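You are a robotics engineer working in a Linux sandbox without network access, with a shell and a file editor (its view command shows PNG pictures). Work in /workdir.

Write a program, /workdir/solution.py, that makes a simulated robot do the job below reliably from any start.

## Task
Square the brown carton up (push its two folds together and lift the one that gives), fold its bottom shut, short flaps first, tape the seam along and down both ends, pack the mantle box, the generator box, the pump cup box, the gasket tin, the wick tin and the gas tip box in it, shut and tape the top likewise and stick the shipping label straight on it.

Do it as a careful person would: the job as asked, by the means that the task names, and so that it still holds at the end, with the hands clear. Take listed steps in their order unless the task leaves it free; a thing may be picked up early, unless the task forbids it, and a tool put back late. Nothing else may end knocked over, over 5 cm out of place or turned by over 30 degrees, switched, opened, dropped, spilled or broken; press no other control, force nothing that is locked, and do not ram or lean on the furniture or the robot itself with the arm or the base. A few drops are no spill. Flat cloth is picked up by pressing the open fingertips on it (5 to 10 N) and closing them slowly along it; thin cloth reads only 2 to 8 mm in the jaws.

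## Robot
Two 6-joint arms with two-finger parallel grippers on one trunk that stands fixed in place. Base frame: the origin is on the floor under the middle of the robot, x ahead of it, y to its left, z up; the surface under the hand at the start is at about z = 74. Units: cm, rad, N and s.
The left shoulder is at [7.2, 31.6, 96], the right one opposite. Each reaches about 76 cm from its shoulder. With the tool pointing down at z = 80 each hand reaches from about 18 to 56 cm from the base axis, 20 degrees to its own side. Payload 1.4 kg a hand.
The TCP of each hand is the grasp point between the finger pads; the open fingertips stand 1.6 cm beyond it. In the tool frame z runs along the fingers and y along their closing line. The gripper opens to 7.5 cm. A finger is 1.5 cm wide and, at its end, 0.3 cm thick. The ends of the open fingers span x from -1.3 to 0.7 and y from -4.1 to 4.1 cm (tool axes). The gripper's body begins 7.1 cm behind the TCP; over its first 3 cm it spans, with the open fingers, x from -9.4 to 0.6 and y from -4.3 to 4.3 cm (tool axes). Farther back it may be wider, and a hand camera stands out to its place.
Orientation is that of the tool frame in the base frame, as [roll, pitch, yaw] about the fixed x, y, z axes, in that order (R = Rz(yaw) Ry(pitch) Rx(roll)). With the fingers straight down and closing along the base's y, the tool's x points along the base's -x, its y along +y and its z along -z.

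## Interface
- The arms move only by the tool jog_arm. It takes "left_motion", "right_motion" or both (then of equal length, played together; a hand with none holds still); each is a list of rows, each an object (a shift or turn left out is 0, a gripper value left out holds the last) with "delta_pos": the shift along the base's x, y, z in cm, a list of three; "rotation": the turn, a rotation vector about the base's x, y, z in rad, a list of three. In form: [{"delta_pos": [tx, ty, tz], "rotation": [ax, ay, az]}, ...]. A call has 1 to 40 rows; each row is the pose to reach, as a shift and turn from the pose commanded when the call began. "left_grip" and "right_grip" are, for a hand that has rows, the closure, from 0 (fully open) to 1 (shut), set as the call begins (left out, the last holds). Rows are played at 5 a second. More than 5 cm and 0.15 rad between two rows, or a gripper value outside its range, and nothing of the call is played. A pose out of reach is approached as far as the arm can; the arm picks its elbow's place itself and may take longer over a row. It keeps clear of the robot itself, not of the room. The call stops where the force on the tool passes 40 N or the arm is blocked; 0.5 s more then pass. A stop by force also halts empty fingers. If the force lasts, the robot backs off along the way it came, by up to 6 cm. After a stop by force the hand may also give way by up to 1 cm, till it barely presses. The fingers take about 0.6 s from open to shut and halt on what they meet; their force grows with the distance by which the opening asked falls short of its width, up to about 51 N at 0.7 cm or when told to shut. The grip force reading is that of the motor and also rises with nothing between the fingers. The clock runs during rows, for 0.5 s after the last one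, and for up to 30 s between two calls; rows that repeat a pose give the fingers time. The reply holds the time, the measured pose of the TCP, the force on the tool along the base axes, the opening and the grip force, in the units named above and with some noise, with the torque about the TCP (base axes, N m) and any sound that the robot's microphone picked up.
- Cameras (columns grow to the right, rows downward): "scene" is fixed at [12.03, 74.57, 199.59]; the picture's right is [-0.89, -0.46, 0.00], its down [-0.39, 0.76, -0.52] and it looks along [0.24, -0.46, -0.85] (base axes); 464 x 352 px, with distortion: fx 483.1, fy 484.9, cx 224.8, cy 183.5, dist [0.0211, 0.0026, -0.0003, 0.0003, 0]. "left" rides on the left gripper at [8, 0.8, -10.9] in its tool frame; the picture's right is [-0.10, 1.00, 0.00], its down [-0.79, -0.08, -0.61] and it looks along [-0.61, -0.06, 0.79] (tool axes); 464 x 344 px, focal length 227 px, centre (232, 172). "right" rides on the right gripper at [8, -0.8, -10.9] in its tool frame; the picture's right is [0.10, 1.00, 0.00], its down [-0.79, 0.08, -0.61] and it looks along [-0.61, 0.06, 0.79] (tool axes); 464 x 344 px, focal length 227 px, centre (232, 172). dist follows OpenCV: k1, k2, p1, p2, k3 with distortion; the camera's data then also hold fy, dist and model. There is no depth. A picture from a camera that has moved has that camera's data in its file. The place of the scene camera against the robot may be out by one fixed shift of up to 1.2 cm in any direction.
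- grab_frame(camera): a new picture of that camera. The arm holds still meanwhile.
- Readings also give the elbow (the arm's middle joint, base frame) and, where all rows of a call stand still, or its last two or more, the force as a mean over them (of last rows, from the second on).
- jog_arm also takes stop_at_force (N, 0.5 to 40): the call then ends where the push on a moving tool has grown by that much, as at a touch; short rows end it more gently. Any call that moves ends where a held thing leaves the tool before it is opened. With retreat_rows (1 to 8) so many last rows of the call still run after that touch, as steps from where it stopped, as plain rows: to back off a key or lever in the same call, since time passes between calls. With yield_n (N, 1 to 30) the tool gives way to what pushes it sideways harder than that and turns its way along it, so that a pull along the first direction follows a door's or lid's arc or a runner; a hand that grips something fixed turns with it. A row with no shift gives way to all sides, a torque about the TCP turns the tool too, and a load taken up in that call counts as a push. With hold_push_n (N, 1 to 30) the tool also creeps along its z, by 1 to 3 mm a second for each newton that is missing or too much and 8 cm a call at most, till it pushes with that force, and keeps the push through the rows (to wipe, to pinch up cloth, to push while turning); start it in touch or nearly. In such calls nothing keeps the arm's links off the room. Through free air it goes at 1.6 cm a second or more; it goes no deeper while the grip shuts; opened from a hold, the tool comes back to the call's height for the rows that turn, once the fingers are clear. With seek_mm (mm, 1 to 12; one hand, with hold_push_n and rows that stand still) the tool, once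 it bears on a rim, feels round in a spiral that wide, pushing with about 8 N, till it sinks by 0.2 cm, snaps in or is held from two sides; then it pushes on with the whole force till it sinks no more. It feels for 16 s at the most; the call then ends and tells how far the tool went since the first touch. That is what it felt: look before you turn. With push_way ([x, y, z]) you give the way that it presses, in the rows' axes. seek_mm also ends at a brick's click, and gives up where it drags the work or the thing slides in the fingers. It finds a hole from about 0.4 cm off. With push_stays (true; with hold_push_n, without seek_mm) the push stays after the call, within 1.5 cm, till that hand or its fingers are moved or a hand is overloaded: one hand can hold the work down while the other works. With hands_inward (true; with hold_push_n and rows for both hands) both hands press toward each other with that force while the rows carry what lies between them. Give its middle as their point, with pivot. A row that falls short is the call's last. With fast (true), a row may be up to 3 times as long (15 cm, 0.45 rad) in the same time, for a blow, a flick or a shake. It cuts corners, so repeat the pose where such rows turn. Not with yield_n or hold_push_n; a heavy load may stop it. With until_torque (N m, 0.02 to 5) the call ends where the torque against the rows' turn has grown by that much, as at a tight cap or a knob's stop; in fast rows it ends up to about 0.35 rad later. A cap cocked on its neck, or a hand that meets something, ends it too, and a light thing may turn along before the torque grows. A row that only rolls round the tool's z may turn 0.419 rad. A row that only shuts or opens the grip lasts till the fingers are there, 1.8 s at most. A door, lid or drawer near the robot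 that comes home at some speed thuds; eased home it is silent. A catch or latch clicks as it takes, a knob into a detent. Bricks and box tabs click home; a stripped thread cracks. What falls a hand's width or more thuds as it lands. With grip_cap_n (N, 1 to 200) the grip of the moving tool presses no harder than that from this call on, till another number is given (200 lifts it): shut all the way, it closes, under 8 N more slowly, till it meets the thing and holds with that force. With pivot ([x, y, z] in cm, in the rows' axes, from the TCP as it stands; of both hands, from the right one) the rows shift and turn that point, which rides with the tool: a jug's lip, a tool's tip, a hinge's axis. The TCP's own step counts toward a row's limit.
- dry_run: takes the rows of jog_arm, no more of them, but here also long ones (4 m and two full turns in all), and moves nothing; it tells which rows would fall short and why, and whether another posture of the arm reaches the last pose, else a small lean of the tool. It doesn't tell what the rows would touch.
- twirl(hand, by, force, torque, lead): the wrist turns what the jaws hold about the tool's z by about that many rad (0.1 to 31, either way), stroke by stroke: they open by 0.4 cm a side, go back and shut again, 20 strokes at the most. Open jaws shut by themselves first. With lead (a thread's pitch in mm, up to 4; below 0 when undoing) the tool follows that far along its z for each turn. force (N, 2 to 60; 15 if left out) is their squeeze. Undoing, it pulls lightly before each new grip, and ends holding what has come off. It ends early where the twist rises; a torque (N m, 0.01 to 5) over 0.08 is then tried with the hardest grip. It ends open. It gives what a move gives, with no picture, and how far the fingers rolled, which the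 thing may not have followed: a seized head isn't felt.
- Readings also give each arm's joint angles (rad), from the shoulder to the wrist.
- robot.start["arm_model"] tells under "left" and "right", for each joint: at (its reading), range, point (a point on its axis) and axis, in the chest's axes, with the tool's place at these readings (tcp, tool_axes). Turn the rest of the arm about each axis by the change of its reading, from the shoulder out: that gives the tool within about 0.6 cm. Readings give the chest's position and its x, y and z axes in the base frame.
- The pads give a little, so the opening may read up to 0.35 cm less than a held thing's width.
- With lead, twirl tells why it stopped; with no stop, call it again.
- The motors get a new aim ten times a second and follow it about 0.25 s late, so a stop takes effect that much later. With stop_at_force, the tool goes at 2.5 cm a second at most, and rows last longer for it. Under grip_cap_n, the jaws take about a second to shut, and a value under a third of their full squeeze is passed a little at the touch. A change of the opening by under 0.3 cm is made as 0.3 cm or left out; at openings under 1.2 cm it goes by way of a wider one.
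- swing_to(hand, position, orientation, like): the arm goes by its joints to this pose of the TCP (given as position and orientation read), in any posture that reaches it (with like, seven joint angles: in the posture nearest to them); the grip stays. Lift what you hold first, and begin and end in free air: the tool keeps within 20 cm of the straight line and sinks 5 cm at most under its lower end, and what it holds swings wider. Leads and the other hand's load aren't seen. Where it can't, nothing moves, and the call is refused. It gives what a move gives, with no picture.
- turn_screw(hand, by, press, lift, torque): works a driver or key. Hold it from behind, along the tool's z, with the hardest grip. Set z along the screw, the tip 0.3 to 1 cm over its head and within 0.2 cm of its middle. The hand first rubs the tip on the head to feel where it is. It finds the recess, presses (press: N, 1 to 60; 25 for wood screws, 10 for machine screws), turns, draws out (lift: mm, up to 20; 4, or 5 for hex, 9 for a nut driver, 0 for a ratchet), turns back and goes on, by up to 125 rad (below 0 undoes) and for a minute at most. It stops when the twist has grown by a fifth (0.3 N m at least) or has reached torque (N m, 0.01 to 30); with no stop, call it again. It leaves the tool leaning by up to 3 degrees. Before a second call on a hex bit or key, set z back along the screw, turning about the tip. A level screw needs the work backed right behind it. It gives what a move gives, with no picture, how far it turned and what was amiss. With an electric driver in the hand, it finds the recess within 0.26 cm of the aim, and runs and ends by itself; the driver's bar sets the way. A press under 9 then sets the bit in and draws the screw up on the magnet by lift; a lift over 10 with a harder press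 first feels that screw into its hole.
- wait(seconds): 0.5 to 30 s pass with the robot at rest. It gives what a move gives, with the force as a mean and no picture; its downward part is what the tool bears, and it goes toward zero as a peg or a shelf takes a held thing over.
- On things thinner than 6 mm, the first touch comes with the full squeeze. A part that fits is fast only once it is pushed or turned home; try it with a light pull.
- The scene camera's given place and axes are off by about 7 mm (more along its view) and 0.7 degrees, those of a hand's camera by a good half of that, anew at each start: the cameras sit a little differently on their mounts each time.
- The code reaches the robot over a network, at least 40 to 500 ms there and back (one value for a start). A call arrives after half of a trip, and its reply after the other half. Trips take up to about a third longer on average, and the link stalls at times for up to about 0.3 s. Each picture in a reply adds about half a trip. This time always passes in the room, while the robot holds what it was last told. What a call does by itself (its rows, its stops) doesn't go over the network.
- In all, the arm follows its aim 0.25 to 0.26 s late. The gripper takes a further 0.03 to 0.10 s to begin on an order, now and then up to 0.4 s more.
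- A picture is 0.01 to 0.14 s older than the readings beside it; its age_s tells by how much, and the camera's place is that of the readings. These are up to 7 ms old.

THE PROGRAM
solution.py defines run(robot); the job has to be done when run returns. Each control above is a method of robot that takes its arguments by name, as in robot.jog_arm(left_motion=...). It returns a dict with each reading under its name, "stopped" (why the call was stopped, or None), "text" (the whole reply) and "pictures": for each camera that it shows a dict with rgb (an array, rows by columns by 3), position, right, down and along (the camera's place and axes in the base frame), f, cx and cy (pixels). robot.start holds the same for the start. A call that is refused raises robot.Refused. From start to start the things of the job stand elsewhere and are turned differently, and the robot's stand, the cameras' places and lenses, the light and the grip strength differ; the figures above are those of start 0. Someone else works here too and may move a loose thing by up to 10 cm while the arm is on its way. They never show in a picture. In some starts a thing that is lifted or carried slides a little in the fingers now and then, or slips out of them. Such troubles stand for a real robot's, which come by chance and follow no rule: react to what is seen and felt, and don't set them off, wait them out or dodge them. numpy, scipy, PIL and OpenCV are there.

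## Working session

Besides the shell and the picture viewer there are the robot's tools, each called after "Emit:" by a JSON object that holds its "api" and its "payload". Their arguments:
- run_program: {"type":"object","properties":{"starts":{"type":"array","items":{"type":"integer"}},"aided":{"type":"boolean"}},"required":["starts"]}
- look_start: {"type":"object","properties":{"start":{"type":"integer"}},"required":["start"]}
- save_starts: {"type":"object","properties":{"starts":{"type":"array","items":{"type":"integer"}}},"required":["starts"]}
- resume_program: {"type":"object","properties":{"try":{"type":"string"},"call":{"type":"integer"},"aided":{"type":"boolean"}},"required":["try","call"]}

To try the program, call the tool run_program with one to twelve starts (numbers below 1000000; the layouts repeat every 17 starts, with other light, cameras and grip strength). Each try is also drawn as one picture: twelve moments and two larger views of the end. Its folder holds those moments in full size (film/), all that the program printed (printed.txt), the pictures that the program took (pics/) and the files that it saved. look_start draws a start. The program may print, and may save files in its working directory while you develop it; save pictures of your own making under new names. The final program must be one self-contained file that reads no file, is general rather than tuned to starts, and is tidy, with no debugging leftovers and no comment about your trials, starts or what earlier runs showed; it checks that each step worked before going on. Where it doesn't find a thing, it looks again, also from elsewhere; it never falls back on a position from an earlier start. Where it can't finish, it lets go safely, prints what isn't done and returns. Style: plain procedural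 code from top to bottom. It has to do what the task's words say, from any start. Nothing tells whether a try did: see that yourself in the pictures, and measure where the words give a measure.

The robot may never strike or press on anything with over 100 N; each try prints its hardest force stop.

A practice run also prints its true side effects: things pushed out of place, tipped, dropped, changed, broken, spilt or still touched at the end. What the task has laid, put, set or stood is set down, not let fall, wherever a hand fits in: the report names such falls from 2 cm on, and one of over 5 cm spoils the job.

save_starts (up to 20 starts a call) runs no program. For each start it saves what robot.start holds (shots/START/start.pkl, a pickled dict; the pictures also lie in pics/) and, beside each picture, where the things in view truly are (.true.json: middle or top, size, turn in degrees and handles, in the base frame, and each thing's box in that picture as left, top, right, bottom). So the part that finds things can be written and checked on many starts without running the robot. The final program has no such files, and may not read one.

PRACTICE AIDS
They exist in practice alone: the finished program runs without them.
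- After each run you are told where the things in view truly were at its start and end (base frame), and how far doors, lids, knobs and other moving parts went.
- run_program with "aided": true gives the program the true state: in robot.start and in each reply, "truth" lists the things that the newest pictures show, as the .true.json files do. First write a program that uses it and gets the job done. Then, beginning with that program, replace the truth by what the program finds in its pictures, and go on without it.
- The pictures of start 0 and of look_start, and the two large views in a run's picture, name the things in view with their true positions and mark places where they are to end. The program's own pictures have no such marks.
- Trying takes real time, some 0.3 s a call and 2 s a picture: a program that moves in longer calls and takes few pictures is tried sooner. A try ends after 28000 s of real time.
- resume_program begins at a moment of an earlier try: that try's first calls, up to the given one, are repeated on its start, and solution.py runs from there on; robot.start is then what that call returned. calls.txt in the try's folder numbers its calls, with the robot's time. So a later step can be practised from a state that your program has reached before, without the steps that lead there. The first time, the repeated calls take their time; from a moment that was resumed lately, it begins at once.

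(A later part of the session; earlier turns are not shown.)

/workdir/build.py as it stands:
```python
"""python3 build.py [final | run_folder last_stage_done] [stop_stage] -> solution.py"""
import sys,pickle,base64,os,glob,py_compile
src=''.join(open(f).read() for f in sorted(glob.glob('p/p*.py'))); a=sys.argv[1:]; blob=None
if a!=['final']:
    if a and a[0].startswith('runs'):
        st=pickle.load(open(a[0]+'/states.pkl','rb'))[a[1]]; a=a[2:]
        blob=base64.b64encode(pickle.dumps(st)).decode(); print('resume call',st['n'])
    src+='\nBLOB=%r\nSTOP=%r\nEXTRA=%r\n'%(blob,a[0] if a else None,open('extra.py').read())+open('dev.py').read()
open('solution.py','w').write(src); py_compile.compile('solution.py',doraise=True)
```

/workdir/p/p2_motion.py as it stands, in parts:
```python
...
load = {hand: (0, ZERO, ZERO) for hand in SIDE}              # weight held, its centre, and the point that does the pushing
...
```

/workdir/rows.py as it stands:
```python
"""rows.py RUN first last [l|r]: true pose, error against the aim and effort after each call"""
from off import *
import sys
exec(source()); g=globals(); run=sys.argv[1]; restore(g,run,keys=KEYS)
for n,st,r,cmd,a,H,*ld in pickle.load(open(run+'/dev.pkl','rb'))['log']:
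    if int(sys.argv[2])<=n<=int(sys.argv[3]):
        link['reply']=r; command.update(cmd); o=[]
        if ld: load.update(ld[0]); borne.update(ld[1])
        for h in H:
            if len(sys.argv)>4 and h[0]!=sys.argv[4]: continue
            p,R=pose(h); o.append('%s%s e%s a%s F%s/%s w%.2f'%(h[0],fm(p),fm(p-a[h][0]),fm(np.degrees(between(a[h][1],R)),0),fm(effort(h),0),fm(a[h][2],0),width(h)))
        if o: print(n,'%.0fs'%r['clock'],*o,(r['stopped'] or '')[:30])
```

```bash
cd /workdir; python3 - <<'E'
import pickle,cv2,numpy as np
rows=[]
for s in (17,18,19,20,21,22,23,24,25,26):
    L=pickle.load(open('runs/142_start%d/dev.pkl'%s,'rb'))['looks'][-5:]
    ims=[cv2.imdecode(l['png'],1)[:344,:,::-1] for l in L]
    print(s,[ (l['n'],l['hand'], 'red tape gun' in l['truth']) for l in L])
    im=ims[-1].copy(); cv2.putText(im,str(s),(3,20),0,.7,(0,255,255),2); rows.append(cv2.resize(im,None,fx=.85,fy=.85,interpolation=cv2.INTER_AREA))
rows+=[rows[0]*0]*2
cv2.imwrite('t0.png',np.vstack([np.hstack(rows[i:i+4]) for i in (0,4,8)]))
E
for s in 18 20 21 22 23; do cat runs/142_start$s/printed.txt | tail -3 | cut -c1-200; done; grep -n '!' runs/142_start26/log.txt | cut -c1-200
```

```text
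17 [(171, 'right', True), (173, 'right', True), (175, 'right', True), (177, 'left', True), (178, 'scene', False)]
18 [(162, 'right', False), (164, 'right', False), (166, 'right', False), (168, 'left', False), (169, 'scene', False)]
19 [(171, 'right', True), (173, 'right', True), (175, 'right', True), (177, 'left', True), (178, 'scene', False)]
20 [(171, 'right', False), (173, 'right', False), (175, 'right', False), (177, 'left', False), (178, 'scene', False)]
21 [(171, 'right', False), (173, 'right', False), (175, 'right', True), (177, 'left', False), (178, 'scene', False)]
22 [(171, 'right', True), (173, 'right', True), (175, 'right', False), (177, 'left', False), (178, 'scene', False)]
23 [(171, 'right', True), (173, 'right', True), (175, 'right', True), (177, 'left', False), (178, 'scene', False)]
24 [(203, 'right', False), (205, 'right', False), (207, 'right', False), (209, 'left', True), (210, 'scene', False)]
25 [(171, 'right', False), (173, 'right', False), (175, 'right', False), (177, 'left', True), (178, 'scene', True)]
26 [(170, 'right', True), (172, 'right', True), (174, 'right', True), (176, 'left', True), (177, 'scene', False)]
DONE 169 400.3
DONE 178 398.1
DONE 178 380.8
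DONE 178 393.1
DONE 178 403.8
32:165 ! stopped in row 3 (left hand): the force on the tool passed its limit at 40 N (the readings are from after the  
```

View /workdir/t0.png

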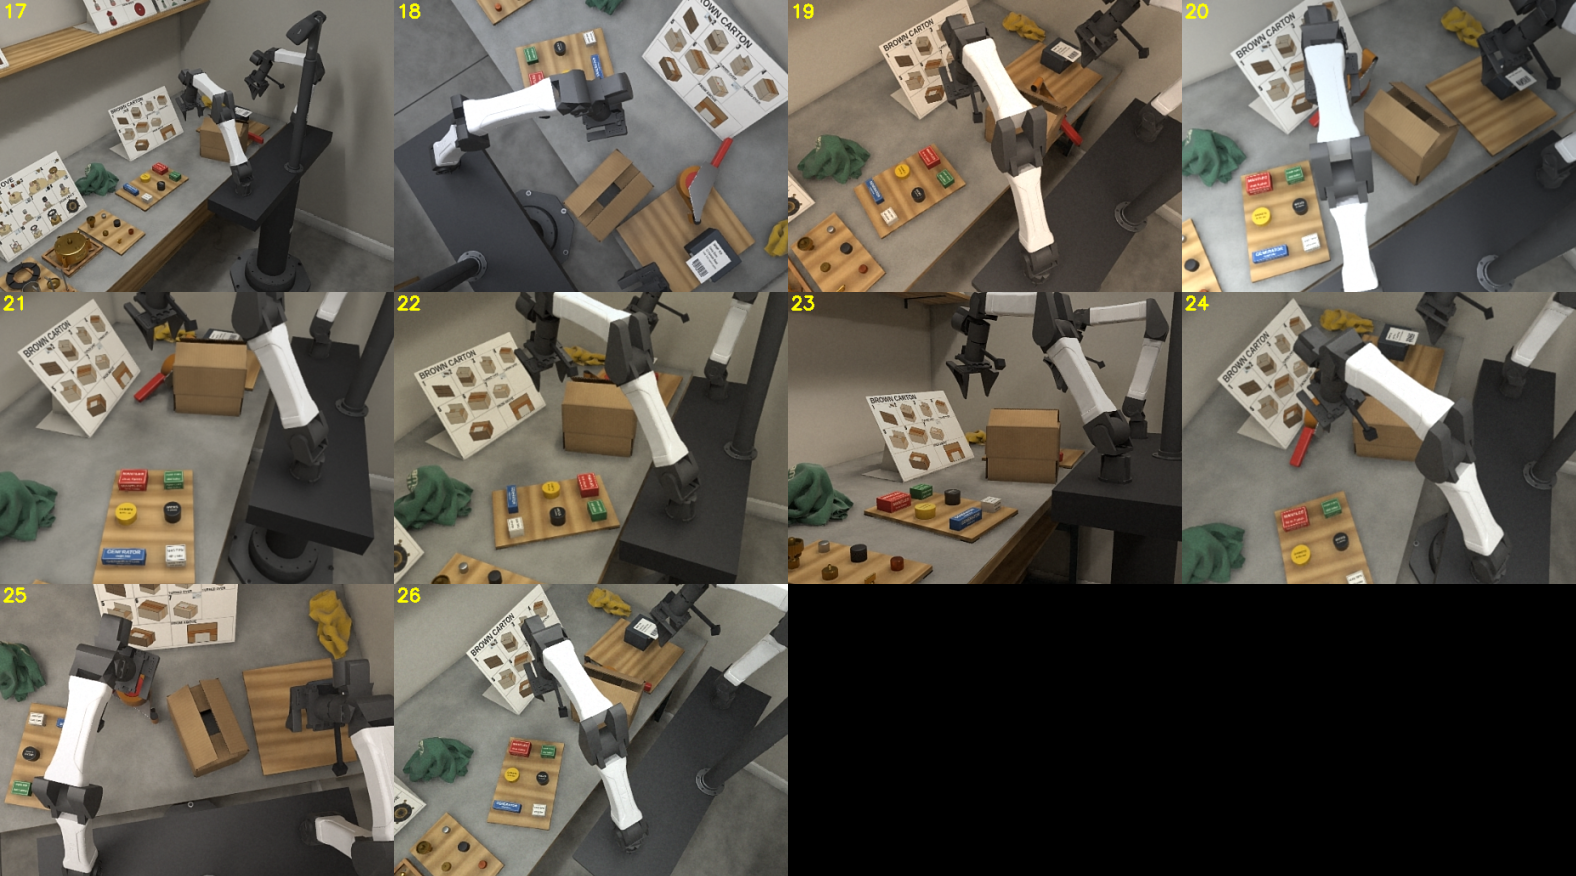

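```bash
cd /workdir; cp v/extra_base.py extra.py; python3 build.py; tail -14 runs/142_start26/log.txt | cut -c1-250; python3 rows.py runs/142_start26 158 166 l | cut -c1-200; cat fk.sh; cat an29.py
```

```text
125 > lead {'right': 3}
134 carton [38.1 -6.5] [12 -3 88 95 0 -3] 0.26 true [38.0 -6.4] [11 -3 91 86 -1 -2] z86.6
134 > fold_flap 2
141 carton [39.2 -7.4] [12 -3 88 95 45 -3] 0.25 true [39.0 -7.7] [11 -3 91 90 47 -2] z86.6
141 > fold_flap 3
148 carton [39.1 -6.3] [12 -4 87 95 45 45] 0.27 true [39.3 -6.5] [12 0 91 87 46 48] z86.6
148 -- tape_seam
150 gun at [61.1 -39.1 -0.1] 0.66 [61.0 -39.1 78.1]
157 breadth 86.0 0.0
163 held 0.32
165 ! stopped in row 3 (left hand): the force on the tool passed its limit at 40 N (the readings are from after the  
166 dropped at 13 45 [41.6 -28.4 100.0] w5.0
177 fallen ([45.5, -21.3, 76.9], [[37.0, -25.6, 76.9]], 16.0, 0) home [61.1 -39.1 -0.1] carton [39.1 -6.3 11.6]
177 DONE
159 394s l[37.1 -6.3 102.3] e[-0.1 0.0 -0.4] a[0 1 -0] F[-1 0 2]/[0 0 0] w7.51 
160 395s l[37.3 -6.5 98.2] e[-0.0 -0.2 -0.1] a[-0 -0 -0] F[1 -0 -1]/[0 0 0] w7.51 
161 398s l[37.5 -7.0 94.6] e[0.1 -0.7 0.3] a[-2 -1 0] F[0 -0 -8]/[0 0 -6] w7.51 
162 399s l[37.7 -6.4 94.3] e[0.2 -0.1 0.0] a[-1 -1 0] F[-0 -0 -8]/[0 0 -7] w4.49 
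163 401s l[37.8 -6.4 93.4] e[0.3 -0.0 0.3] a[-0 -1 0] F[0 -1 -15]/[0 0 -13] w4.45 
#!/bin/bash
st=$1; shift; L=(${@:-0 1 2 3 4 5 6 7 8 9 10 11 12 13 14 15 16}); n=$(( (${#L[@]}+1)/2 ))
export OMP_NUM_THREADS=1 OPENBLAS_NUM_THREADS=1; : > v/b.txt
python3 fake.py $st ${L[@]:0:$n} > v/a.txt 2>&1 & [ ${#L[@]} -gt 1 ] && python3 fake.py $st ${L[@]:$n} > v/b.txt 2>&1; wait; cat v/a.txt v/b.txt
import pickle,glob,re,numpy as np,sys
for run in sorted(glob.glob('runs/1[2-9][0-9]_start*')):
    try: L=pickle.load(open(run+'/dev.pkl','rb'))['log']
    except Exception: continue
    if int(run[5:8])<int(sys.argv[1]): continue
    out=[]
    for i,l in enumerate(L):
        r=l[2]
        if r['stopped'] and 'left the tool' in r['stopped'] and not l[1].startswith('fold'):
            h='left' if 'left hand' in r['stopped'] else 'right'
            j=i-1
            while j>0 and L[j-1][2][h+'_gripper_force']>5 and L[j-1][2][h+'_gripper_width']>0.1: j-=1
            p0=np.array(L[j][2][h+'_position']); p=np.array(r[h+'_position'])
            out.append('%d %s %s w%.1f row%s d%s dt%.0f %s'%(l[0],l[1],h[0],L[i-1][2][h+'_gripper_width'],re.search(r'row (\d+)',r['stopped'])[1],np.round(p-p0).astype(int),r['clock']-L[j][2]['clock'],'thud'*('thud' in r['text'])))
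    st=[l[1] for l in L]
    print(run[5:],st[0][:8] if st else '',st[-1][:10] if st else '',' | '.join(out))
```

```bash
cd /workdir; tail -8 runs/142_start26/calls.txt | cut -c1-300; sed -n '163,167p' runs/142_start26/calls.txt | cut -c1-300; python3 an29.py 120; python3 - <<'E'
import pickle
L=pickle.load(open('runs/142_start26/dev.pkl','rb'))['log']
for l in L:
    if l[0] in (164,165,166): print(l[0], l[2]['text'][:900]); print()
E
```

```text
170 418.8 s grab_frame
171 421.6 s jog_arm
172 421.9 s grab_frame
173 424.6 s jog_arm
174 424.9 s grab_frame
175 428.9 s jog_arm
176 429.2 s grab_frame
177 429.7 s grab_frame
163 401.0 s jog_arm
164 404.4 s jog_arm
165 405.7 s jog_arm
166 408.6 s jog_arm
167 412.2 s jog_arm
120_start0 survey fold_flaps 
120_start1 survey fold_flaps 
120_start12 survey fold_flaps 
120_start27 survey fold_flaps 
121_start1 survey fold_flaps 
121_start13 survey fold_flaps 
121_start16 survey fold_flaps 
121_start3 survey fold_flaps 
121_start5 survey fold_flaps 
121_start8 survey fold_flaps 
122_start16 fold_fla fold_flaps 
123_start1 survey fold_flaps 
123_start12 survey fold_flaps 
123_start5 survey fold_flaps 
123_start8 survey fold_flaps 
124_start1 survey put_gun 
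124_start12 survey put_gun 
124_start4 survey put_gun 
125_start1 survey pack 
125_start12 survey pack 
125_start4 survey pack 
126_start4 fold_fla stick_labe 
127_start0 survey stick_labe 
127_start10 survey lay_tape 
127_start2 survey stick_labe 268 pack l w4.1 row7 d[-3  0  8] dt2 
127_start3 survey stick_labe 
127_start5 survey stick_labe 
127_start6 survey fold_flaps 
127_start8 survey lay_tape2 
127_start9 survey turn_up 
128_start6 fold_fla fold_flaps 
129_start9 lay_tape lay_tape 
130_start8 scan scan 
131_start8 scan scan 
132_start1 survey end 
132_start3 survey end 
132_start6 survey end 
132_start8 survey end 
133_start6 take_lab take_label 
134_start6 take_lab take_label 
135_start6 tape_sea tape_seam2 
136_start1 survey end 277 pack l w4.2 row6 d[-3  1  6] dt3 
136_start10 survey end 
136_start11 survey end 
136_start3 survey end 
136_start7 survey end 275 pack l w2.5 row7 d[-1  0  8] dt2 
136_start9 survey end 
137_start3 pack pack 
138_start11 survey end 
138_start12 survey end 
138_start13 survey end 
138_start14 survey end 
138_start15 survey end 
138_start16 survey end 
139_start14 tape_sea tape_seam 
140_start11 survey end 
140_start12 survey end 
140_start13 survey end 727 tape_seam2 r w2.2 row36 d[ 4 23 30] dt22 thud
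140_start14 survey end 
140_start15 survey end 
140_start16 survey end 468 tape_seam2 r w2.2 row15 d[ 4  8 23] dt18 
141_start16 tape_sea tape_seam2 482 tape_seam2 r w2.4 row1 d[-3  0 21] dt22 
142_start17 survey tape_seam 
142_start18 survey tape_seam 
142_start19 survey tape_seam 
142_start20 survey tape_seam 
142_start21 survey tape_seam 
142_start22 survey tape_seam 
142_start23 survey tape_seam 
142_start24 survey tape_seam 
142_start25 survey tape_seam 
142_start26 survey tape_seam 
164 clock: 404.4
left_position: [36.62, -6.91, 93.58]
left_orientation: [-3.079, 0.688, 3.107]
left_contact_force: [-1.9, -0.4, 15.5]
left_wrist_torque: [0.2, -0.12, 0.06]
left_gripper_width: 4.45
left_gripper_force: 0.0
left_joint angles: [0.986, 0.482, 0.0, 1.477, 0.686, 2.07, 0.799]
left_elbow: [13.82, 18.11, 119.4]
right_position: [40.26, -29.33, 97.82]
right_orientation: [2.669, 0.311, 2.887]
right_contact_force: [-5.4, 1.8, -7.4]
right_wrist_torque: [-0.1, 0.19, 0.07]
right_gripper_width: 2.18
right_gripper_force: 57.3
right_joint angles: [-0.202, 0.119, 0.0, 1.772, 0.916, 1.114, 0.056]
right_elbow: [10.99, -31.01, 122.2]
right joints allow a turn about the tool's z of: [2.094, -2.094]
chest position: [-0.01, -0.01, 96.02]
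chest axes: [[1.0, 0.0, 0.0002], [0.0, 1.0, 0.0], [-0.0002, 0.0, 1.0]]

165 clock: 405.7
left_position: [37.36, -7.15, 94.78]
left_orientation: [-3.058, 0.735, 3.135]
left_contact_force: [0.6, 0.2, 2.4]
left_wrist_torque: [0.07, -0.06, 0.01]
left_gripper_width: 4.52
left_gripper_force: 1.4
left_joint angles: [0.988, 0.469, 0.0, 1.468, 0.667, 2.105, 0.798]
left_elbow: [13.68, 18.4, 119.51]
right_position: [41.38, -28.36, 99.59]
right_orientation: [2.585, 0.328, 2.869]
right_contact_force: [4.4, -1.1, 1.3]
right_wrist_torque: [0.12, 0.04, 0.03]
right_gripper_width: 2.89
right_gripper_force: 0.1
right_joint angles: [-0.202, 0.131, 0.0, 1.716, 0.927, 1.037, 0.077]
right_elbow: [11.28, -31.1, 122.18]
right joints allow a turn about the tool's z of: [2.094, -2.269]
chest position: [-0.0, -0.01, 96.02]
chest axes: [[1.0, 0.0, 0.0001], [0.0, 1.0, 0.0], [-0.0001, 0.0, 1.0]]
stops so far: 1, the hardest at 40 N
stopped in row 3 (left hand): the force on the tool passed it

166 clock: 408.6
left_position: [37.36, -7.17, 94.81]
left_orientation: [-3.056, 0.735, 3.135]
left_contact_force: [-1.6, 1.2, 3.2]
left_mean force: [-0.59, 0.25, 2.76]
left_wrist_torque: [-0.04, -0.08, 0.05]
left_gripper_width: 4.52
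left_gripper_force: 1.6
left_joint angles: [0.988, 0.468, 0.0, 1.468, 0.667, 2.103, 0.798]
left_elbow: [13.7, 18.4, 119.61]
right_position: [41.32, -28.36, 99.42]
right_orientation: [2.585, 0.327, 2.869]
right_contact_force: [3.3, -1.5, 1.6]
right_mean force: [3.26, -1.11, 1.42]
right_wrist_torque: [0.03, 0.02, 0.0]
right_gripper_width: 4.96
right_gripper_force: 0.0
right_joint angles: [-0.204, 0.131, 0.0, 1.721, 0.923, 1.037, 0.077]
right_elbow: [11.28, -31.1, 122.18]
right joints allow a turn about the tool's z of: [2.094, -2.269]
chest position: [-0.01, -0.01, 96.02]
chest axes: [[1.0, 0.0, 0.0001], [0.0, 1.0, 0.0], [-0.0001, 0.0, 1.0]]
stops so far: 1, the h
```

```bash
cd /workdir; time ./fk.sh check_label 2>&1 | cut -c1-220
```

```text
0 DONE 336 0 [39 -5 14]0.06 [42 -5 12]0.07 | stow box -0.06 l body-far[47 7 78] | fold_flap2 arms 0.04 [41 1 87][40 -10 88] | stick_label arms -0.06 [46 1 84][36 -3 87]
1 DONE 331 0 [40 -6 12]0.06 [43 -6 10]0.06 | stow box -0.06 l body-far[47 7 78] | fold_flap2 arms 0.04 [40 1 85][40 -11 88] | stick_label arms 0.27 [45 1 82][37 -4 86]
2 DONE 333 0 [40 -6 10]0.06 [42 -6 10]0.07 | fold_flap arms -0.35 [54 -5 90][35 -7 94] | stow box -0.06 l body-far[47 7 78] | fold_flap2 arms -0.38 [54 -5 83][36 -7 87] | stick_label ik -0.02 r[31 -4 86]j3 | stick_label 
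3 DONE 336 0 [39 -6 14]0.06 [43 -6 12]0.06 | tip_over arms -0.71 [51 8 92][53 -8 92] | stow box -0.06 l body-far[47 7 78] | take_label/swing wall 0.79 [29 -55 87] | stick_label arms 0.29 [45 1 83][37 -4 87]
4 DONE 334 0 [39 -6 12]0.06 [42 -6 10]0.07 | fold_flap arms -0.57 [52 -6 90][34 -9 94] | tip_over arms 0.03 [51 8 92][52 -8 92] | stow box -0.06 l body-far[47 7 78] | fold_flap2 arms -0.55 [52 -6 82][34 -9 87] | stick_la
5 DONE 337 0 [39 -6 12]0.06 [43 -6 10]0.06 | hook_flap ik 0.00 r[38 -16 77]j3 | hook_flap stand -0.01 r[38 -16 78] | fold_flap arms 0.12 [37 1 93][36 -11 96] | tip_over arms 0.09 [52 8 92][52 -8 93] | stow box -0.06 l bo
6 DONE 336 0 [39 -6 12]0.06 [42 -6 12]0.06 | stow box -0.06 l body-far[47 7 78] | fold_flap2 arms -0.17 [41 -0 87][39 -11 88] | take_label/swing wall 0.31 [35 -48 88] | stick_label arms -0.52 [46 -0 83][36 -4 87]
7 DONE 354 0 [39 -6 12]0.06 [42 -6 12]0.07 | watch/swing arms -1.02 [35 4 95][35 -15 95] | tip_over arms 0.03 [51 8 92][52 -8 92] | stow box -0.06 l body-far[47 7 78] | fold_flap2 arms 0.24 [40 0 86][39 -11 88] | take_la
8 DONE 336 0 [39 -6 12]0.06 [45 -6 8]0.07 | stow box -0.06 l body-far[47 7 78]
9 DONE 336 0 [39 -6 12]0.06 [43 -6 10]0.06 | stow box -0.06 l body-far[47 6 78] | fold_flap2 arms -0.00 [42 -0 87][40 -11 88] | stick_label arms -0.83 [47 -1 83][37 -4 87]
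10 DONE 330 0 [39 -6 10]0.07 [40 -6 12]0.06 | stand_up ik -0.02 r[47 -11 99]j4 | stow box -0.06 l body-far[45 -1 78] | fold_flap2 arms 0.02 [38 0 86][36 -11 87] | stick_label arms -1.08 [43 0 84][33 -5 84]
11 DONE 336 0 [39 -6 12]0.07 [43 -6 10]0.07 | stow box -0.06 l body-far[47 7 78] | fold_flap2 arms 0.30 [42 -0 86][40 -11 88] | take_label/swing wall 0.70 [38 -42 88] | stick_label arms -0.40 [46 -0 83][37 -4 86]
12 DONE 335 0 [39 -2 14]0.06 [40 -2 16]0.06 | stand_up ik -0.03 r[35 -1 105]j4 | stow box -0.06 l body-far[47 7 78] | fold_flap2 arms -0.26 [39 3 87][37 -9 87] | take_label/swing wall -0.05 [42 -38 88] | settle wall 0.68
13 DONE 336 0 [39 -6 12]0.06 [44 -6 10]0.07 | tip_over arms 0.22 [52 8 92][52 -8 93] | stow box -0.06 l body-far[47 7 78] | fold_flap2 arms 0.03 [43 -0 86][42 -11 89] | take_label/swing wall -0.25 [42 -52 89] | settle wa
14 DONE 336 0 [39 -6 12]0.06 [44 -6 10]0.07 | stow box -0.06 l body-far[47 7 78] | stick_label arms 0.13 [47 -0 83][38 -3 86]
15 DONE 338 0 [39 -6 12]0.06 [44 -6 10]0.07 | tip_over arms 0.26 [52 8 92][53 -8 93] | stow box -0.06 l body-far[47 7 78] | fold_flap2 arms 0.10 [42 0 86][42 -11 88] | stick_label arms -0.05 [47 0 83][38 -3 88]
16 DONE 336 0 [40 -6 12]0.06 [44 -6 10]0.07 | hook_flap ik -0.03 r[38 -15 77]S | hook_flap stand -0.30 r[39 -14 78] | fold_flap arms 0.01 [38 1 94][37 -11 96] | tip_over arms 0.21 [52 8 93][52 -8 94] | stow box -0.06 l b
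real	2m42.580s
user	5m5.164s
sys	0m0.093s
```

Emit:
{"api": "run_program", "payload": {"starts": [30,33,37,38,39,40,41,42], "aided": true}}

```text
start 30: the program ran to its end; ended at 1343 s after 462 calls; force stops 0; side effects: none; picture: runs/143_start30/film.png
truly, at the start (base frame, cm): brown carton middle [50.5, 2.5, 74.2], turned -98.0 degrees; mantle box middle [62.1, 28.3, 76.7], turned -161.0 degrees; brown carton inside top [46.0, 3.1, 81.8], turned -98.0 degrees; generator box middle [53.9, 48.1, 76.4], turned -161.0 degrees; pump cup box middle [52.3, 24.5, 76.6], turned -157.0 degrees; gasket tin middle [58.8, 38.2, 76.4], turned -161.0 degrees; wick tin middle [48.5, 34.3, 76.8], turned -157.0 degrees; gas tip box middle [43.6, 44.2, 76.5], turned -156.0 degrees; shipping label middle [50.7, -50.2, 82.7], turned -86.0 degrees; brown carton back bottom flap middle [39.6, -11.2, 75.1], turned to 0.0 degrees (shut 90.0, open 0.0); brown carton front bottom flap middle [41.6, 3.7, 74.2], turned to 0.0 degrees (shut 90.0, open 0.0); brown carton left bottom flap middle [42.5, 7.1, 74.8], turned to 0.0 degrees (shut 90.0, open 0.0); copper reserve cap middle [42.5, 61.2, 76.1], turned -90.0 degrees; brown carton back wall middle [48.4, -12.4, 75.1], turned to 178.0 degrees (shut 90.0, open 0.0); brown carton left wall middle [50.9, 6.0, 74.8], turned to 2.0 degrees (shut 90.0, open 0.0); winged air valve middle [42.5, 68.3, 76.2], turned -90.0 degrees
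truly, at the end (base frame, cm): brown carton middle [44.5, 2.0, 79.2], turned 11.0 degrees; shipping label middle [45.0, -2.2, 84.5], turned -81.0 degrees; brown carton left top flap middle [38.7, -7.0, 83.9], turned to 90.0 degrees (shut 90.0, open 0.0); brown carton back top flap middle [46.7, -9.4, 84.3], turned to 90.0 degrees (shut 90.0, open 0.0); brown carton left wall middle [35.0, -7.7, 79.2], turned to 90.0 degrees (shut 90.0, open 0.0); brown carton back wall middle [47.4, -13.1, 79.2], turned to 90.0 degrees (shut 90.0, open 0.0); red tape gun middle [49.6, -35.0, 78.1], turned 3.0 degrees; brown carton front top flap middle [45.3, -1.8, 84.3], turned to 90.3 degrees (shut 90.0, open 0.0); packing tool board middle [50.7, -41.7, 74.6], turned -86.0 degrees; order board middle [53.5, 36.7, 74.6], turned -159.0 degrees; brown carton right top flap middle [53.2, -4.2, 83.9], turned to 90.1 degrees (shut 90.0, open 0.0); label feeder middle [53.3, -50.1, 78.9], turned -86.0 degrees; copper reserve cap middle [42.5, 61.2, 76.1], turned -90.0 degrees
truly, parts that move: brown carton back bottom flap turns from 90 (shut) to 0 (open) degrees: 0 at the start, -11.5 to 90.3 on the way, 90 at the end; brown carton front bottom flap turns from 90 (shut) to 0 (open) degrees: 0 at the start, -0.1 to 90.3 on the way, 90 at the end; brown carton left bottom flap turns from 90 (shut) to 0 (open) degrees: 0 at the start, 0 to 165.3 on the way, 89.7 at the end; brown carton back wall turns from 90 (shut) to 0 (open) degrees: 178 at the start, 45 to 178 on the way, 90 at the end; brown carton left wall turns from 90 (shut) to 0 (open) degrees: 2 at the start, 2 to 135 on the way, 90 at the end; brown carton back top flap turns from 90 (shut) to 0 (open) degrees: 0 at the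 start, -1.3 to 90.3 on the way, 90 at the end; brown carton right wall turns from 90 (shut) to 0 (open) degrees: 2 at the start, 2 to 90.7 on the way, 90.1 at the end; brown carton left top flap turns from 90 (shut) to 0 (open) degrees: 0 at the start, -1.4 to 165 on the way, 90 at the end
DONE 456 1327.6

start 33: the program ran to its end; ended at 1194 s after 453 calls; force stops 0; side effects: none; picture: runs/143_start33/film.png
truly, at the start (base frame, cm): brown carton middle [40.2, -0.7, 74.2], turned -91.0 degrees; mantle box middle [56.8, 30.3, 76.7], turned -96.0 degrees; brown carton inside top [35.7, -0.6, 81.8], turned -91.0 degrees; generator box middle [35.3, 31.3, 76.4], turned -96.0 degrees; pump cup box middle [56.0, 19.8, 76.6], turned -92.0 degrees; gasket tin middle [46.3, 31.5, 76.4], turned -96.0 degrees; wick tin middle [45.6, 20.5, 76.8], turned -92.0 degrees; gas tip box middle [34.5, 20.3, 76.5], turned -91.0 degrees; shipping label middle [41.5, -51.7, 82.7], turned -92.0 degrees; brown carton back bottom flap middle [31.0, -15.6, 75.1], turned to 0.0 degrees (shut 90.0, open 0.0); brown carton back wall middle [39.9, -15.7, 75.1], turned to 178.0 degrees (shut 90.0, open 0.0); brown carton front bottom flap middle [31.3, -0.6, 74.2], turned to 0.0 degrees (shut 90.0, open 0.0); brown carton left bottom flap middle [31.7, 2.9, 74.8], turned to 0.0 degrees (shut 90.0, open 0.0); brown carton left wall middle [40.2, 2.8, 74.8], turned to 2.0 degrees (shut 90.0, open 0.0); brown carton back top flap middle [48.8, -15.8, 75.1], turned to 0.0 degrees (shut 90.0, open 0.0); brown carton front top flap middle [49.1, -0.9, 74.2], turned to 0.0 degrees (shut 90.0, open 0.0)
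truly, at the end (base frame, cm): brown carton middle [44.1, 2.9, 79.2], turned 10.0 degrees; shipping label middle [44.6, -2.1, 84.5], turned -82.0 degrees; red tape gun middle [41.9, -36.3, 78.1], turned -2.0 degrees; brown carton left top flap middle [38.2, -6.0, 83.9], turned to 90.0 degrees (shut 90.0, open 0.0); brown carton back top flap middle [46.1, -8.5, 84.3], turned to 90.0 degrees (shut 90.0, open 0.0); order board middle [45.4, 26.1, 74.6], turned -94.0 degrees; brown carton left wall middle [34.4, -6.6, 79.2], turned to 90.1 degrees (shut 90.0, open 0.0); brown carton back wall middle [46.7, -12.2, 79.2], turned to 89.9 degrees (shut 90.0, open 0.0); packing tool board middle [42.2, -43.2, 74.6], turned -92.0 degrees; brown carton front top flap middle [44.8, -0.9, 84.3], turned to 90.3 degrees (shut 90.0, open 0.0); label feeder middle [44.1, -51.8, 78.9], turned -92.0 degrees; brown carton right top flap middle [52.7, -3.4, 83.9], turned to 90.0 degrees (shut 90.0, open 0.0)
truly, parts that move: brown carton back bottom flap turns from 90 (shut) to 0 (open) degrees: 0 at the start, -11.6 to 90.3 on the way, 90 at the end; brown carton back wall turns from 90 (shut) to 0 (open) degrees: 178 at the start, 45 to 178 on the way, 89.9 at the end; brown carton front bottom flap turns from 90 (shut) to 0 (open) degrees: 0 at the start, -0.9 to 90.3 on the way, 90 at the end; brown carton left bottom flap turns from 90 (shut) to 0 (open) degrees: 0 at the start, 0 to 164.8 on the way, 89.7 at the end; brown carton left wall turns from 90 (shut) to 0 (open) degrees: 2 at the start, 2 to 135 on the way, 90.1 at the end; brown carton back top flap turns from 90 (shut) to 0 (open) degrees: 0 at the start, -1.6 to 90.3 on the way, 90 at the end; brown carton front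 top flap turns from 90 (shut) to 0 (open) degrees: 0 at the start, -1.7 to 90.3 on the way, 90.3 at the end; brown carton left top flap turns from 90 (shut) to 0 (open) degrees: 0 at the start, -1.6 to 163.9 on the way, 90 at the end
DONE 447 1181.6

start 37: the program ran to its end; ended at 1280 s after 472 calls; force stops 0; side effects: none; picture: runs/143_start37/film.png
truly, at the start (base frame, cm): brown carton middle [40.0, 3.7, 74.2], turned -106.0 degrees; mantle box middle [52.8, 36.8, 76.7], turned -110.0 degrees; brown carton inside top [35.7, 4.9, 81.8], turned -106.0 degrees; generator box middle [32.2, 42.9, 76.4], turned -110.0 degrees; pump cup box middle [49.6, 26.8, 76.6], turned -106.0 degrees; gasket tin middle [43.0, 40.5, 76.4], turned -110.0 degrees; wick tin middle [39.6, 30.0, 76.8], turned -106.0 degrees; gas tip box middle [28.8, 32.5, 76.5], turned -105.0 degrees; shipping label middle [39.0, -53.0, 82.7], turned -90.0 degrees; brown carton back bottom flap middle [27.4, -8.3, 75.1], turned to 0.0 degrees (shut 90.0, open 0.0); brown carton back wall middle [36.0, -10.7, 75.1], turned to 178.0 degrees (shut 90.0, open 0.0); brown carton front bottom flap middle [31.4, 6.1, 74.2], turned to 0.0 degrees (shut 90.0, open 0.0); copper reserve cap middle [32.5, 61.2, 76.1], turned -90.0 degrees; brown carton left bottom flap middle [32.8, 9.4, 74.8], turned to 0.0 degrees (shut 90.0, open 0.0); brown carton left wall middle [40.9, 7.1, 74.8], turned to 2.0 degrees (shut 90.0, open 0.0); winged air valve middle [32.5, 68.3, 76.2], turned -90.0 degrees
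truly, at the end (base frame, cm): brown carton middle [43.6, 0.9, 79.2], turned 11.0 degrees; shipping label middle [44.3, -3.9, 84.5], turned -81.0 degrees; red tape gun middle [39.2, -37.7, 78.1], turned -1.0 degrees; brown carton left top flap middle [37.9, -8.1, 83.9], turned to 90.0 degrees (shut 90.0, open 0.0); brown carton back top flap middle [45.8, -10.4, 84.3], turned to 90.0 degrees (shut 90.0, open 0.0); order board middle [40.8, 35.4, 74.6], turned -108.0 degrees; brown carton left wall middle [34.1, -8.8, 79.2], turned to 90.2 degrees (shut 90.0, open 0.0); brown carton back wall middle [46.6, -14.1, 79.2], turned to 89.8 degrees (shut 90.0, open 0.0); packing tool board middle [39.5, -44.5, 74.6], turned -90.0 degrees; brown carton front top flap middle [44.4, -2.8, 84.3], turned to 90.3 degrees (shut 90.0, open 0.0); label feeder middle [41.6, -53.0, 78.9], turned -90.0 degrees; copper reserve cap middle [32.5, 61.2, 76.1], turned -90.0 degrees; black outer flame cap middle [41.0, 61.2, 76.4], turned -90.0 degrees
truly, parts that move: brown carton back bottom flap turns from 90 (shut) to 0 (open) degrees: 0 at the start, -8.6 to 90.3 on the way, 90 at the end; brown carton back wall turns from 90 (shut) to 0 (open) degrees: 178 at the start, 45 to 178 on the way, 89.8 at the end; brown carton front bottom flap turns from 90 (shut) to 0 (open) degrees: 0 at the start, -0.4 to 90.3 on the way, 90 at the end; brown carton left bottom flap turns from 90 (shut) to 0 (open) degrees: 0 at the start, 0 to 162.8 on the way, 89.8 at the end; brown carton left wall turns from 90 (shut) to 0 (open) degrees: 2 at the start, 2 to 135 on the way, 90.2 at the end; brown carton back top flap turns from 90 (shut) to 0 (open) degrees: 0 at the start, -0.6 to 90.3 on the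 way, 90 at the end; brown carton right bottom flap turns from 90 (shut) to 0 (open) degrees: -0 at the start, -1.4 to 164.6 on the way, 89.7 at the end; brown carton right wall turns from 90 (shut) to 0 (open) degrees: 2 at the start, 2 to 90.4 on the way, 90.2 at the end
DONE 466 1265.7

start 38: the program ran to its end; ended at 1247 s after 473 calls; force stops 0; side effects: none; picture: runs/143_start38/film.png
truly, at the start (base frame, cm): brown carton middle [41.5, 10.4, 74.2], turned -104.0 degrees; mantle box middle [46.7, 37.8, 76.7], turned -163.0 degrees; brown carton inside top [37.1, 11.5, 81.8], turned -104.0 degrees; generator box middle [39.1, 57.9, 76.4], turned -162.0 degrees; pump cup box middle [36.8, 34.3, 76.6], turned -158.0 degrees; gasket tin middle [43.7, 47.9, 76.4], turned -163.0 degrees; wick tin middle [33.3, 44.2, 76.8], turned -158.0 degrees; gas tip box middle [28.7, 54.3, 76.5], turned -158.0 degrees; shipping label middle [42.8, -41.4, 82.7], turned -90.0 degrees; brown carton back bottom flap middle [29.3, -2.0, 75.1], turned to 0.0 degrees (shut 90.0, open 0.0); order board middle [38.3, 46.5, 74.6], turned -161.0 degrees; brown carton back wall middle [37.9, -4.1, 75.1], turned to 178.0 degrees (shut 90.0, open 0.0); brown carton front bottom flap middle [32.8, 12.5, 74.2], turned to 0.0 degrees (shut 90.0, open 0.0); brown carton left bottom flap middle [34.0, 15.9, 74.8], turned to 0.0 degrees (shut 90.0, open 0.0); brown carton left wall middle [42.3, 13.8, 74.8], turned to 2.0 degrees (shut 90.0, open 0.0); brown carton back top flap middle [46.5, -6.2, 75.1], turned to 0.0 degrees (shut 90.0, open 0.0)
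truly, at the end (base frame, cm): brown carton middle [42.2, 2.2, 79.2], turned 10.0 degrees; shipping label middle [42.8, -2.0, 84.6], turned -82.0 degrees; red tape gun middle [43.2, -25.8, 78.1], turned 0.0 degrees; brown carton left top flap middle [36.3, -6.7, 83.9], turned to 90.0 degrees (shut 90.0, open 0.0); brown carton back top flap middle [44.2, -9.2, 84.3], turned to 90.0 degrees (shut 90.0, open 0.0); label feeder middle [45.4, -41.4, 78.9], turned -90.0 degrees; packing tool board middle [43.3, -32.9, 74.6], turned -90.0 degrees; brown carton back wall middle [44.9, -13.0, 79.2], turned to 90.1 degrees (shut 90.0, open 0.0); brown carton left wall middle [32.5, -7.4, 79.2], turned to 89.9 degrees (shut 90.0, open 0.0); brown carton front top flap middle [42.8, -1.6, 84.3], turned to 90.3 degrees (shut 90.0, open 0.0); order board middle [38.3, 46.5, 74.6], turned -161.0 degrees; brown carton right top flap middle [50.8, -4.1, 83.9], turned to 90.0 degrees (shut 90.0, open 0.0)
truly, parts that move: brown carton back bottom flap turns from 90 (shut) to 0 (open) degrees: 0 at the start, -11.5 to 90.3 on the way, 90 at the end; brown carton back wall turns from 90 (shut) to 0 (open) degrees: 178 at the start, 45 to 178 on the way, 90.1 at the end; brown carton front bottom flap turns from 90 (shut) to 0 (open) degrees: 0 at the start, -0.2 to 90.3 on the way, 90 at the end; brown carton left bottom flap turns from 90 (shut) to 0 (open) degrees: 0 at the start, 0 to 168.7 on the way, 89.7 at the end; brown carton left wall turns from 90 (shut) to 0 (open) degrees: 2 at the start, 2 to 135 on the way, 89.9 at the end; brown carton back top flap turns from 90 (shut) to 0 (open) degrees: 0 at the start, -1.2 to 90.3 on the way, 90 at the end; brown carton right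 bottom flap turns from 90 (shut) to 0 (open) degrees: -0 at the start, -1.1 to 163.3 on the way, 89.7 at the end; brown carton right wall turns from 90 (shut) to 0 (open) degrees: 2 at the start, 2 to 90.7 on the way, 89.9 at the end
DONE 467 1233.3

start 39: the program ran to its end; ended at 1211 s after 483 calls; force stops 0; side effects: none; picture: runs/143_start39/film.png
truly, at the start (base frame, cm): brown carton middle [34.4, -1.7, 74.2], turned -103.0 degrees; mantle box middle [33.5, 19.3, 76.7], turned 123.0 degrees; brown carton inside top [30.0, -0.8, 81.8], turned -103.0 degrees; generator box middle [50.8, 32.1, 76.4], turned 123.0 degrees; pump cup box middle [27.4, 27.9, 76.6], turned 127.0 degrees; gasket tin middle [42.4, 24.9, 76.4], turned 123.0 degrees; wick tin middle [36.0, 33.9, 76.8], turned 127.0 degrees; gas tip box middle [44.4, 41.1, 76.5], turned 128.0 degrees; shipping label middle [39.8, -58.0, 82.7], turned -91.0 degrees; copper reserve cap middle [32.5, 56.2, 76.1], turned -90.0 degrees; brown carton front bottom flap middle [25.7, 0.2, 74.2], turned to 0.0 degrees (shut 90.0, open 0.0); brown carton left bottom flap middle [26.9, 3.6, 74.8], turned to 0.0 degrees (shut 90.0, open 0.0); brown carton left wall middle [35.2, 1.7, 74.8], turned to 2.0 degrees (shut 90.0, open 0.0); brown carton back bottom flap middle [22.4, -14.4, 75.1], turned to 0.0 degrees (shut 90.0, open 0.0); winged air valve middle [32.5, 63.3, 76.2], turned -90.0 degrees; brown carton back wall middle [31.1, -16.4, 75.1], turned to 178.0 degrees (shut 90.0, open 0.0)
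truly, at the end (base frame, cm): brown carton middle [43.0, 1.5, 79.2], turned 10.0 degrees; shipping label middle [43.8, -3.2, 84.5], turned -83.0 degrees; brown carton left top flap middle [37.1, -7.4, 83.9], turned to 90.0 degrees (shut 90.0, open 0.0); brown carton back top flap middle [45.0, -9.9, 84.3], turned to 90.0 degrees (shut 90.0, open 0.0); order board middle [39.6, 29.7, 74.6], turned 125.0 degrees; red tape gun middle [40.4, -42.7, 78.1], turned -2.0 degrees; brown carton back wall middle [45.7, -13.6, 79.2], turned to 89.9 degrees (shut 90.0, open 0.0); brown carton left wall middle [33.3, -8.1, 79.2], turned to 90.1 degrees (shut 90.0, open 0.0); brown carton front top flap middle [43.7, -2.3, 84.3], turned to 90.3 degrees (shut 90.0, open 0.0); brown carton right top flap middle [51.6, -4.7, 83.9], turned to 90.0 degrees (shut 90.0, open 0.0); packing tool board middle [40.5, -49.5, 74.6], turned -91.0 degrees; label feeder middle [42.4, -58.0, 78.9], turned -91.0 degrees; stove burner board middle [41.0, 60.0, 75.1], turned -90.0 degrees
truly, parts that move: brown carton front bottom flap turns from 90 (shut) to 0 (open) degrees: 0 at the start, -0.7 to 90.3 on the way, 90 at the end; brown carton left bottom flap turns from 90 (shut) to 0 (open) degrees: 0 at the start, 0 to 163.2 on the way, 89.8 at the end; brown carton left wall turns from 90 (shut) to 0 (open) degrees: 2 at the start, 2 to 135 on the way, 90.1 at the end; brown carton back bottom flap turns from 90 (shut) to 0 (open) degrees: 0 at the start, -10.7 to 90.3 on the way, 90 at the end; brown carton back wall turns from 90 (shut) to 0 (open) degrees: 178 at the start, 45 to 178 on the way, 89.9 at the end; brown carton back top flap turns from 90 (shut) to 0 (open) degrees: 0 at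 the start, -1.5 to 90.3 on the way, 90 at the end; brown carton front top flap turns from 90 (shut) to 0 (open) degrees: 0 at the start, -1.6 to 90.3 on the way, 90.3 at the end; brown carton left top flap turns from 90 (shut) to 0 (open) degrees: 0 at the start, -1.6 to 163.2 on the way, 90 at the end
DONE 477 1199.5

start 40: the program ran to its end; ended at 1193 s after 463 calls; force stops 0; side effects: none; picture: runs/143_start40/film.png
truly, at the start (base frame, cm): brown carton middle [43.7, 7.5, 74.2], turned -93.0 degrees; mantle box middle [57.3, 40.2, 76.7], turned -99.0 degrees; brown carton inside top [39.3, 7.7, 81.8], turned -93.0 degrees; generator box middle [35.9, 42.5, 76.4], turned -99.0 degrees; pump cup box middle [55.9, 29.8, 76.6], turned -95.0 degrees; gasket tin middle [46.9, 42.1, 76.4], turned -100.0 degrees; wick tin middle [45.5, 31.2, 76.8], turned -95.0 degrees; gas tip box middle [34.5, 31.6, 76.5], turned -95.0 degrees; shipping label middle [44.4, -46.3, 82.7], turned -88.0 degrees; brown carton back bottom flap middle [34.2, -7.1, 75.1], turned to 0.0 degrees (shut 90.0, open 0.0); brown carton front bottom flap middle [34.9, 7.9, 74.2], turned to 0.0 degrees (shut 90.0, open 0.0); brown carton left bottom flap middle [35.4, 11.4, 74.8], turned to 0.0 degrees (shut 90.0, open 0.0); brown carton back wall middle [43.0, -7.5, 75.1], turned to 178.0 degrees (shut 90.0, open 0.0); brown carton left wall middle [43.9, 11.0, 74.8], turned to 2.0 degrees (shut 90.0, open 0.0); copper reserve cap middle [37.5, 66.2, 76.1], turned -90.0 degrees; brown carton back top flap middle [51.9, -7.9, 75.1], turned to 0.0 degrees (shut 90.0, open 0.0)
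truly, at the end (base frame, cm): brown carton middle [42.8, 1.5, 79.2], turned 13.0 degrees; shipping label middle [43.7, -2.6, 84.5], turned -79.0 degrees; brown carton left top flap middle [37.3, -7.7, 83.9], turned to 90.0 degrees (shut 90.0, open 0.0); brown carton back top flap middle [45.4, -9.8, 84.3], turned to 90.0 degrees (shut 90.0, open 0.0); red tape gun middle [46.0, -31.0, 78.1], turned 2.0 degrees; brown carton left wall middle [33.6, -8.6, 79.2], turned to 90.1 degrees (shut 90.0, open 0.0); brown carton back wall middle [46.2, -13.5, 79.2], turned to 89.9 degrees (shut 90.0, open 0.0); packing tool board middle [44.6, -37.8, 74.6], turned -88.0 degrees; order board middle [45.7, 36.7, 74.6], turned -97.0 degrees; label feeder middle [47.0, -46.2, 78.9], turned -88.0 degrees; brown carton front top flap middle [43.7, -2.3, 84.3], turned to 90.3 degrees (shut 90.0, open 0.0); brown carton right top flap middle [51.7, -4.3, 83.9], turned to 90.0 degrees (shut 90.0, open 0.0)
truly, parts that move: brown carton back bottom flap turns from 90 (shut) to 0 (open) degrees: 0 at the start, -11.6 to 90.3 on the way, 90 at the end; brown carton front bottom flap turns from 90 (shut) to 0 (open) degrees: 0 at the start, -1.4 to 90.3 on the way, 90 at the end; brown carton left bottom flap turns from 90 (shut) to 0 (open) degrees: 0 at the start, 0 to 166.5 on the way, 89.7 at the end; brown carton back wall turns from 90 (shut) to 0 (open) degrees: 178 at the start, 45 to 178 on the way, 89.9 at the end; brown carton left wall turns from 90 (shut) to 0 (open) degrees: 2 at the start, 2 to 135 on the way, 90.1 at the end; brown carton back top flap turns from 90 (shut) to 0 (open) degrees: 0 at the start, -1.2 to 90.3 on the way, 90 at the end; brown carton left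 top flap turns from 90 (shut) to 0 (open) degrees: 0 at the start, -1.6 to 162.4 on the way, 90 at the end; brown carton front top flap turns from 90 (shut) to 0 (open) degrees: 0 at the start, -1.4 to 90.3 on the way, 90.3 at the end
DONE 457 1180.2

start 41: the program ran to its end; ended at 1298 s after 493 calls; force stops 0; side effects: none; picture: runs/143_start41/film.png
truly, at the start (base frame, cm): brown carton middle [40.4, -10.3, 74.2], turned 13.0 degrees; mantle box middle [56.5, 29.4, 76.7], turned -145.0 degrees; brown carton inside top [41.4, -14.6, 81.8], turned 13.0 degrees; generator box middle [43.2, 46.3, 76.4], turned -145.0 degrees; pump cup box middle [48.1, 23.1, 76.6], turned -141.0 degrees; gasket tin middle [50.6, 38.1, 76.4], turned -145.0 degrees; wick tin middle [41.8, 31.5, 76.8], turned -141.0 degrees; gas tip box middle [34.4, 39.7, 76.5], turned -141.0 degrees; shipping label middle [48.0, -50.4, 82.7], turned -88.0 degrees; brown carton left wall middle [37.0, -11.1, 74.8], turned to 2.0 degrees (shut 90.0, open 0.0); brown carton left top flap middle [35.1, -2.8, 74.8], turned to 0.0 degrees (shut 90.0, open 0.0); brown carton left bottom flap middle [38.9, -19.3, 74.8], turned to 0.0 degrees (shut 90.0, open 0.0); brown carton front top flap middle [38.4, -1.6, 74.2], turned to 0.0 degrees (shut 90.0, open 0.0); brown carton front bottom flap middle [42.4, -18.9, 74.2], turned to 0.0 degrees (shut 90.0, open 0.0); copper reserve cap middle [37.5, 61.2, 76.1], turned -90.0 degrees; brown carton back wall middle [55.0, -6.9, 75.1], turned to 178.0 degrees (shut 90.0, open 0.0)
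truly, at the end (base frame, cm): brown carton middle [42.0, 1.5, 79.2], turned 11.0 degrees; shipping label middle [42.8, -2.8, 84.5], turned -83.0 degrees; brown carton left top flap middle [36.2, -7.4, 83.9], turned to 90.0 degrees (shut 90.0, open 0.0); brown carton back top flap middle [44.2, -9.8, 84.3], turned to 90.0 degrees (shut 90.0, open 0.0); brown carton back wall middle [44.9, -13.6, 79.2], turned to 90.0 degrees (shut 90.0, open 0.0); brown carton left wall middle [32.5, -8.1, 79.2], turned to 90.0 degrees (shut 90.0, open 0.0); red tape gun middle [47.5, -35.0, 78.1], turned 1.0 degrees; order board middle [46.0, 35.3, 74.6], turned -143.0 degrees; brown carton front top flap middle [42.7, -2.2, 84.3], turned to 90.3 degrees (shut 90.0, open 0.0); packing tool board middle [48.3, -41.9, 74.6], turned -88.0 degrees; brown carton right top flap middle [50.7, -4.7, 83.9], turned to 90.0 degrees (shut 90.0, open 0.0); label feeder middle [50.6, -50.3, 78.9], turned -88.0 degrees; black outer flame cap middle [46.0, 61.2, 76.4], turned -90.0 degrees
truly, parts that move: brown carton left wall turns from 90 (shut) to 0 (open) degrees: 2 at the start, 2 to 135 on the way, 90 at the end; brown carton left top flap turns from 90 (shut) to 0 (open) degrees: 0 at the start, -1.3 to 163.3 on the way, 90 at the end; brown carton left bottom flap turns from 90 (shut) to 0 (open) degrees: 0 at the start, 0 to 167.6 on the way, 89.8 at the end; brown carton front top flap turns from 90 (shut) to 0 (open) degrees: 0 at the start, -1.6 to 90.3 on the way, 90.3 at the end; brown carton front bottom flap turns from 90 (shut) to 0 (open) degrees: 0 at the start, 0 to 90.3 on the way, 90.2 at the end; brown carton back wall turns from 90 (shut) to 0 (open) degrees: 178 at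 the start, 45 to 178 on the way, 90 at the end; brown carton back bottom flap turns from 90 (shut) to 0 (open) degrees: 0 at the start, -8.6 to 90.3 on the way, 90 at the end; brown carton back top flap turns from 90 (shut) to 0 (open) degrees: 0 at the start, -1.3 to 90.3 on the way, 90 at the end
DONE 487 1284.0

start 42: the program ran to its end; ended at 1362 s after 545 calls; force stops 4, the hardest at 41 N; side effects: none; picture: runs/143_start42/film.png
truly, at the start (base frame, cm): brown carton middle [37.0, 4.8, 74.2], turned -90.0 degrees; mantle box middle [28.3, 40.0, 76.7], turned 69.0 degrees; brown carton inside top [32.5, 4.8, 81.8], turned -90.0 degrees; generator box middle [48.8, 33.7, 76.4], turned 70.0 degrees; pump cup box middle [31.6, 50.0, 76.6], turned 74.0 degrees; gasket tin middle [38.1, 36.2, 76.4], turned 69.0 degrees; wick tin middle [41.6, 46.7, 76.8], turned 74.0 degrees; gas tip box middle [52.3, 44.1, 76.5], turned 74.0 degrees; shipping label middle [41.0, -46.5, 82.7], turned -90.0 degrees; brown carton front bottom flap middle [28.1, 4.8, 74.2], turned to 0.0 degrees (shut 90.0, open 0.0); brown carton left bottom flap middle [28.5, 8.3, 74.8], turned to 0.0 degrees (shut 90.0, open 0.0); brown carton back bottom flap middle [28.1, -10.2, 75.1], turned to 0.0 degrees (shut 90.0, open 0.0); order board middle [40.3, 41.3, 74.6], turned 71.0 degrees; brown carton left wall middle [37.0, 8.3, 74.8], turned to 2.0 degrees (shut 90.0, open 0.0); brown carton back wall middle [37.0, -10.2, 75.1], turned to 178.0 degrees (shut 90.0, open 0.0); brown carton front top flap middle [45.9, 4.8, 74.2], turned to 0.0 degrees (shut 90.0, open 0.0)
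truly, at the end (base frame, cm): brown carton middle [45.7, 1.7, 79.2], turned 9.0 degrees; shipping label middle [46.2, -2.3, 84.5], turned -82.0 degrees; red tape gun middle [41.5, -31.2, 78.1], turned 0.0 degrees; brown carton left top flap middle [39.8, -7.0, 83.9], turned to 90.0 degrees (shut 90.0, open 0.0); brown carton back top flap middle [47.8, -9.7, 84.3], turned to 90.0 degrees (shut 90.0, open 0.0); packing tool board middle [41.5, -38.0, 74.6], turned -90.0 degrees; brown carton left wall middle [36.0, -7.7, 79.2], turned to 88.9 degrees (shut 90.0, open 0.0); brown carton back wall middle [48.4, -13.5, 79.2], turned to 91.1 degrees (shut 90.0, open 0.0); label feeder middle [43.6, -46.5, 78.9], turned -90.0 degrees; order board middle [40.3, 41.3, 74.6], turned 72.0 degrees; brown carton front top flap middle [46.3, -2.1, 84.3], turned to 90.3 degrees (shut 90.0, open 0.0); brown carton right top flap middle [54.4, -4.8, 83.9], turned to 90.0 degrees (shut 90.0, open 0.0)
truly, parts that move: brown carton front bottom flap turns from 90 (shut) to 0 (open) degrees: 0 at the start, -1 to 90.3 on the way, 90 at the end; brown carton left bottom flap turns from 90 (shut) to 0 (open) degrees: 0 at the start, 0 to 163.4 on the way, 89.8 at the end; brown carton back bottom flap turns from 90 (shut) to 0 (open) degrees: 0 at the start, -12.3 to 90.3 on the way, 90 at the end; brown carton left wall turns from 90 (shut) to 0 (open) degrees: 2 at the start, 2 to 135 on the way, 88.9 at the end; brown carton back wall turns from 90 (shut) to 0 (open) degrees: 178 at the start, 45 to 178 on the way, 91.1 at the end; brown carton front top flap turns from 90 (shut) to 0 (open) degrees: 0 at the start, -1.1 to 90.3 on the way, 90.3 at the end; brown carton back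 top flap turns from 90 (shut) to 0 (open) degrees: 0 at the start, -1.5 to 90.3 on the way, 90 at the end; brown carton left top flap turns from 90 (shut) to 0 (open) degrees: 0 at the start, -1.9 to 164.5 on the way, 90 at the end
DONE 539 1349.8
```

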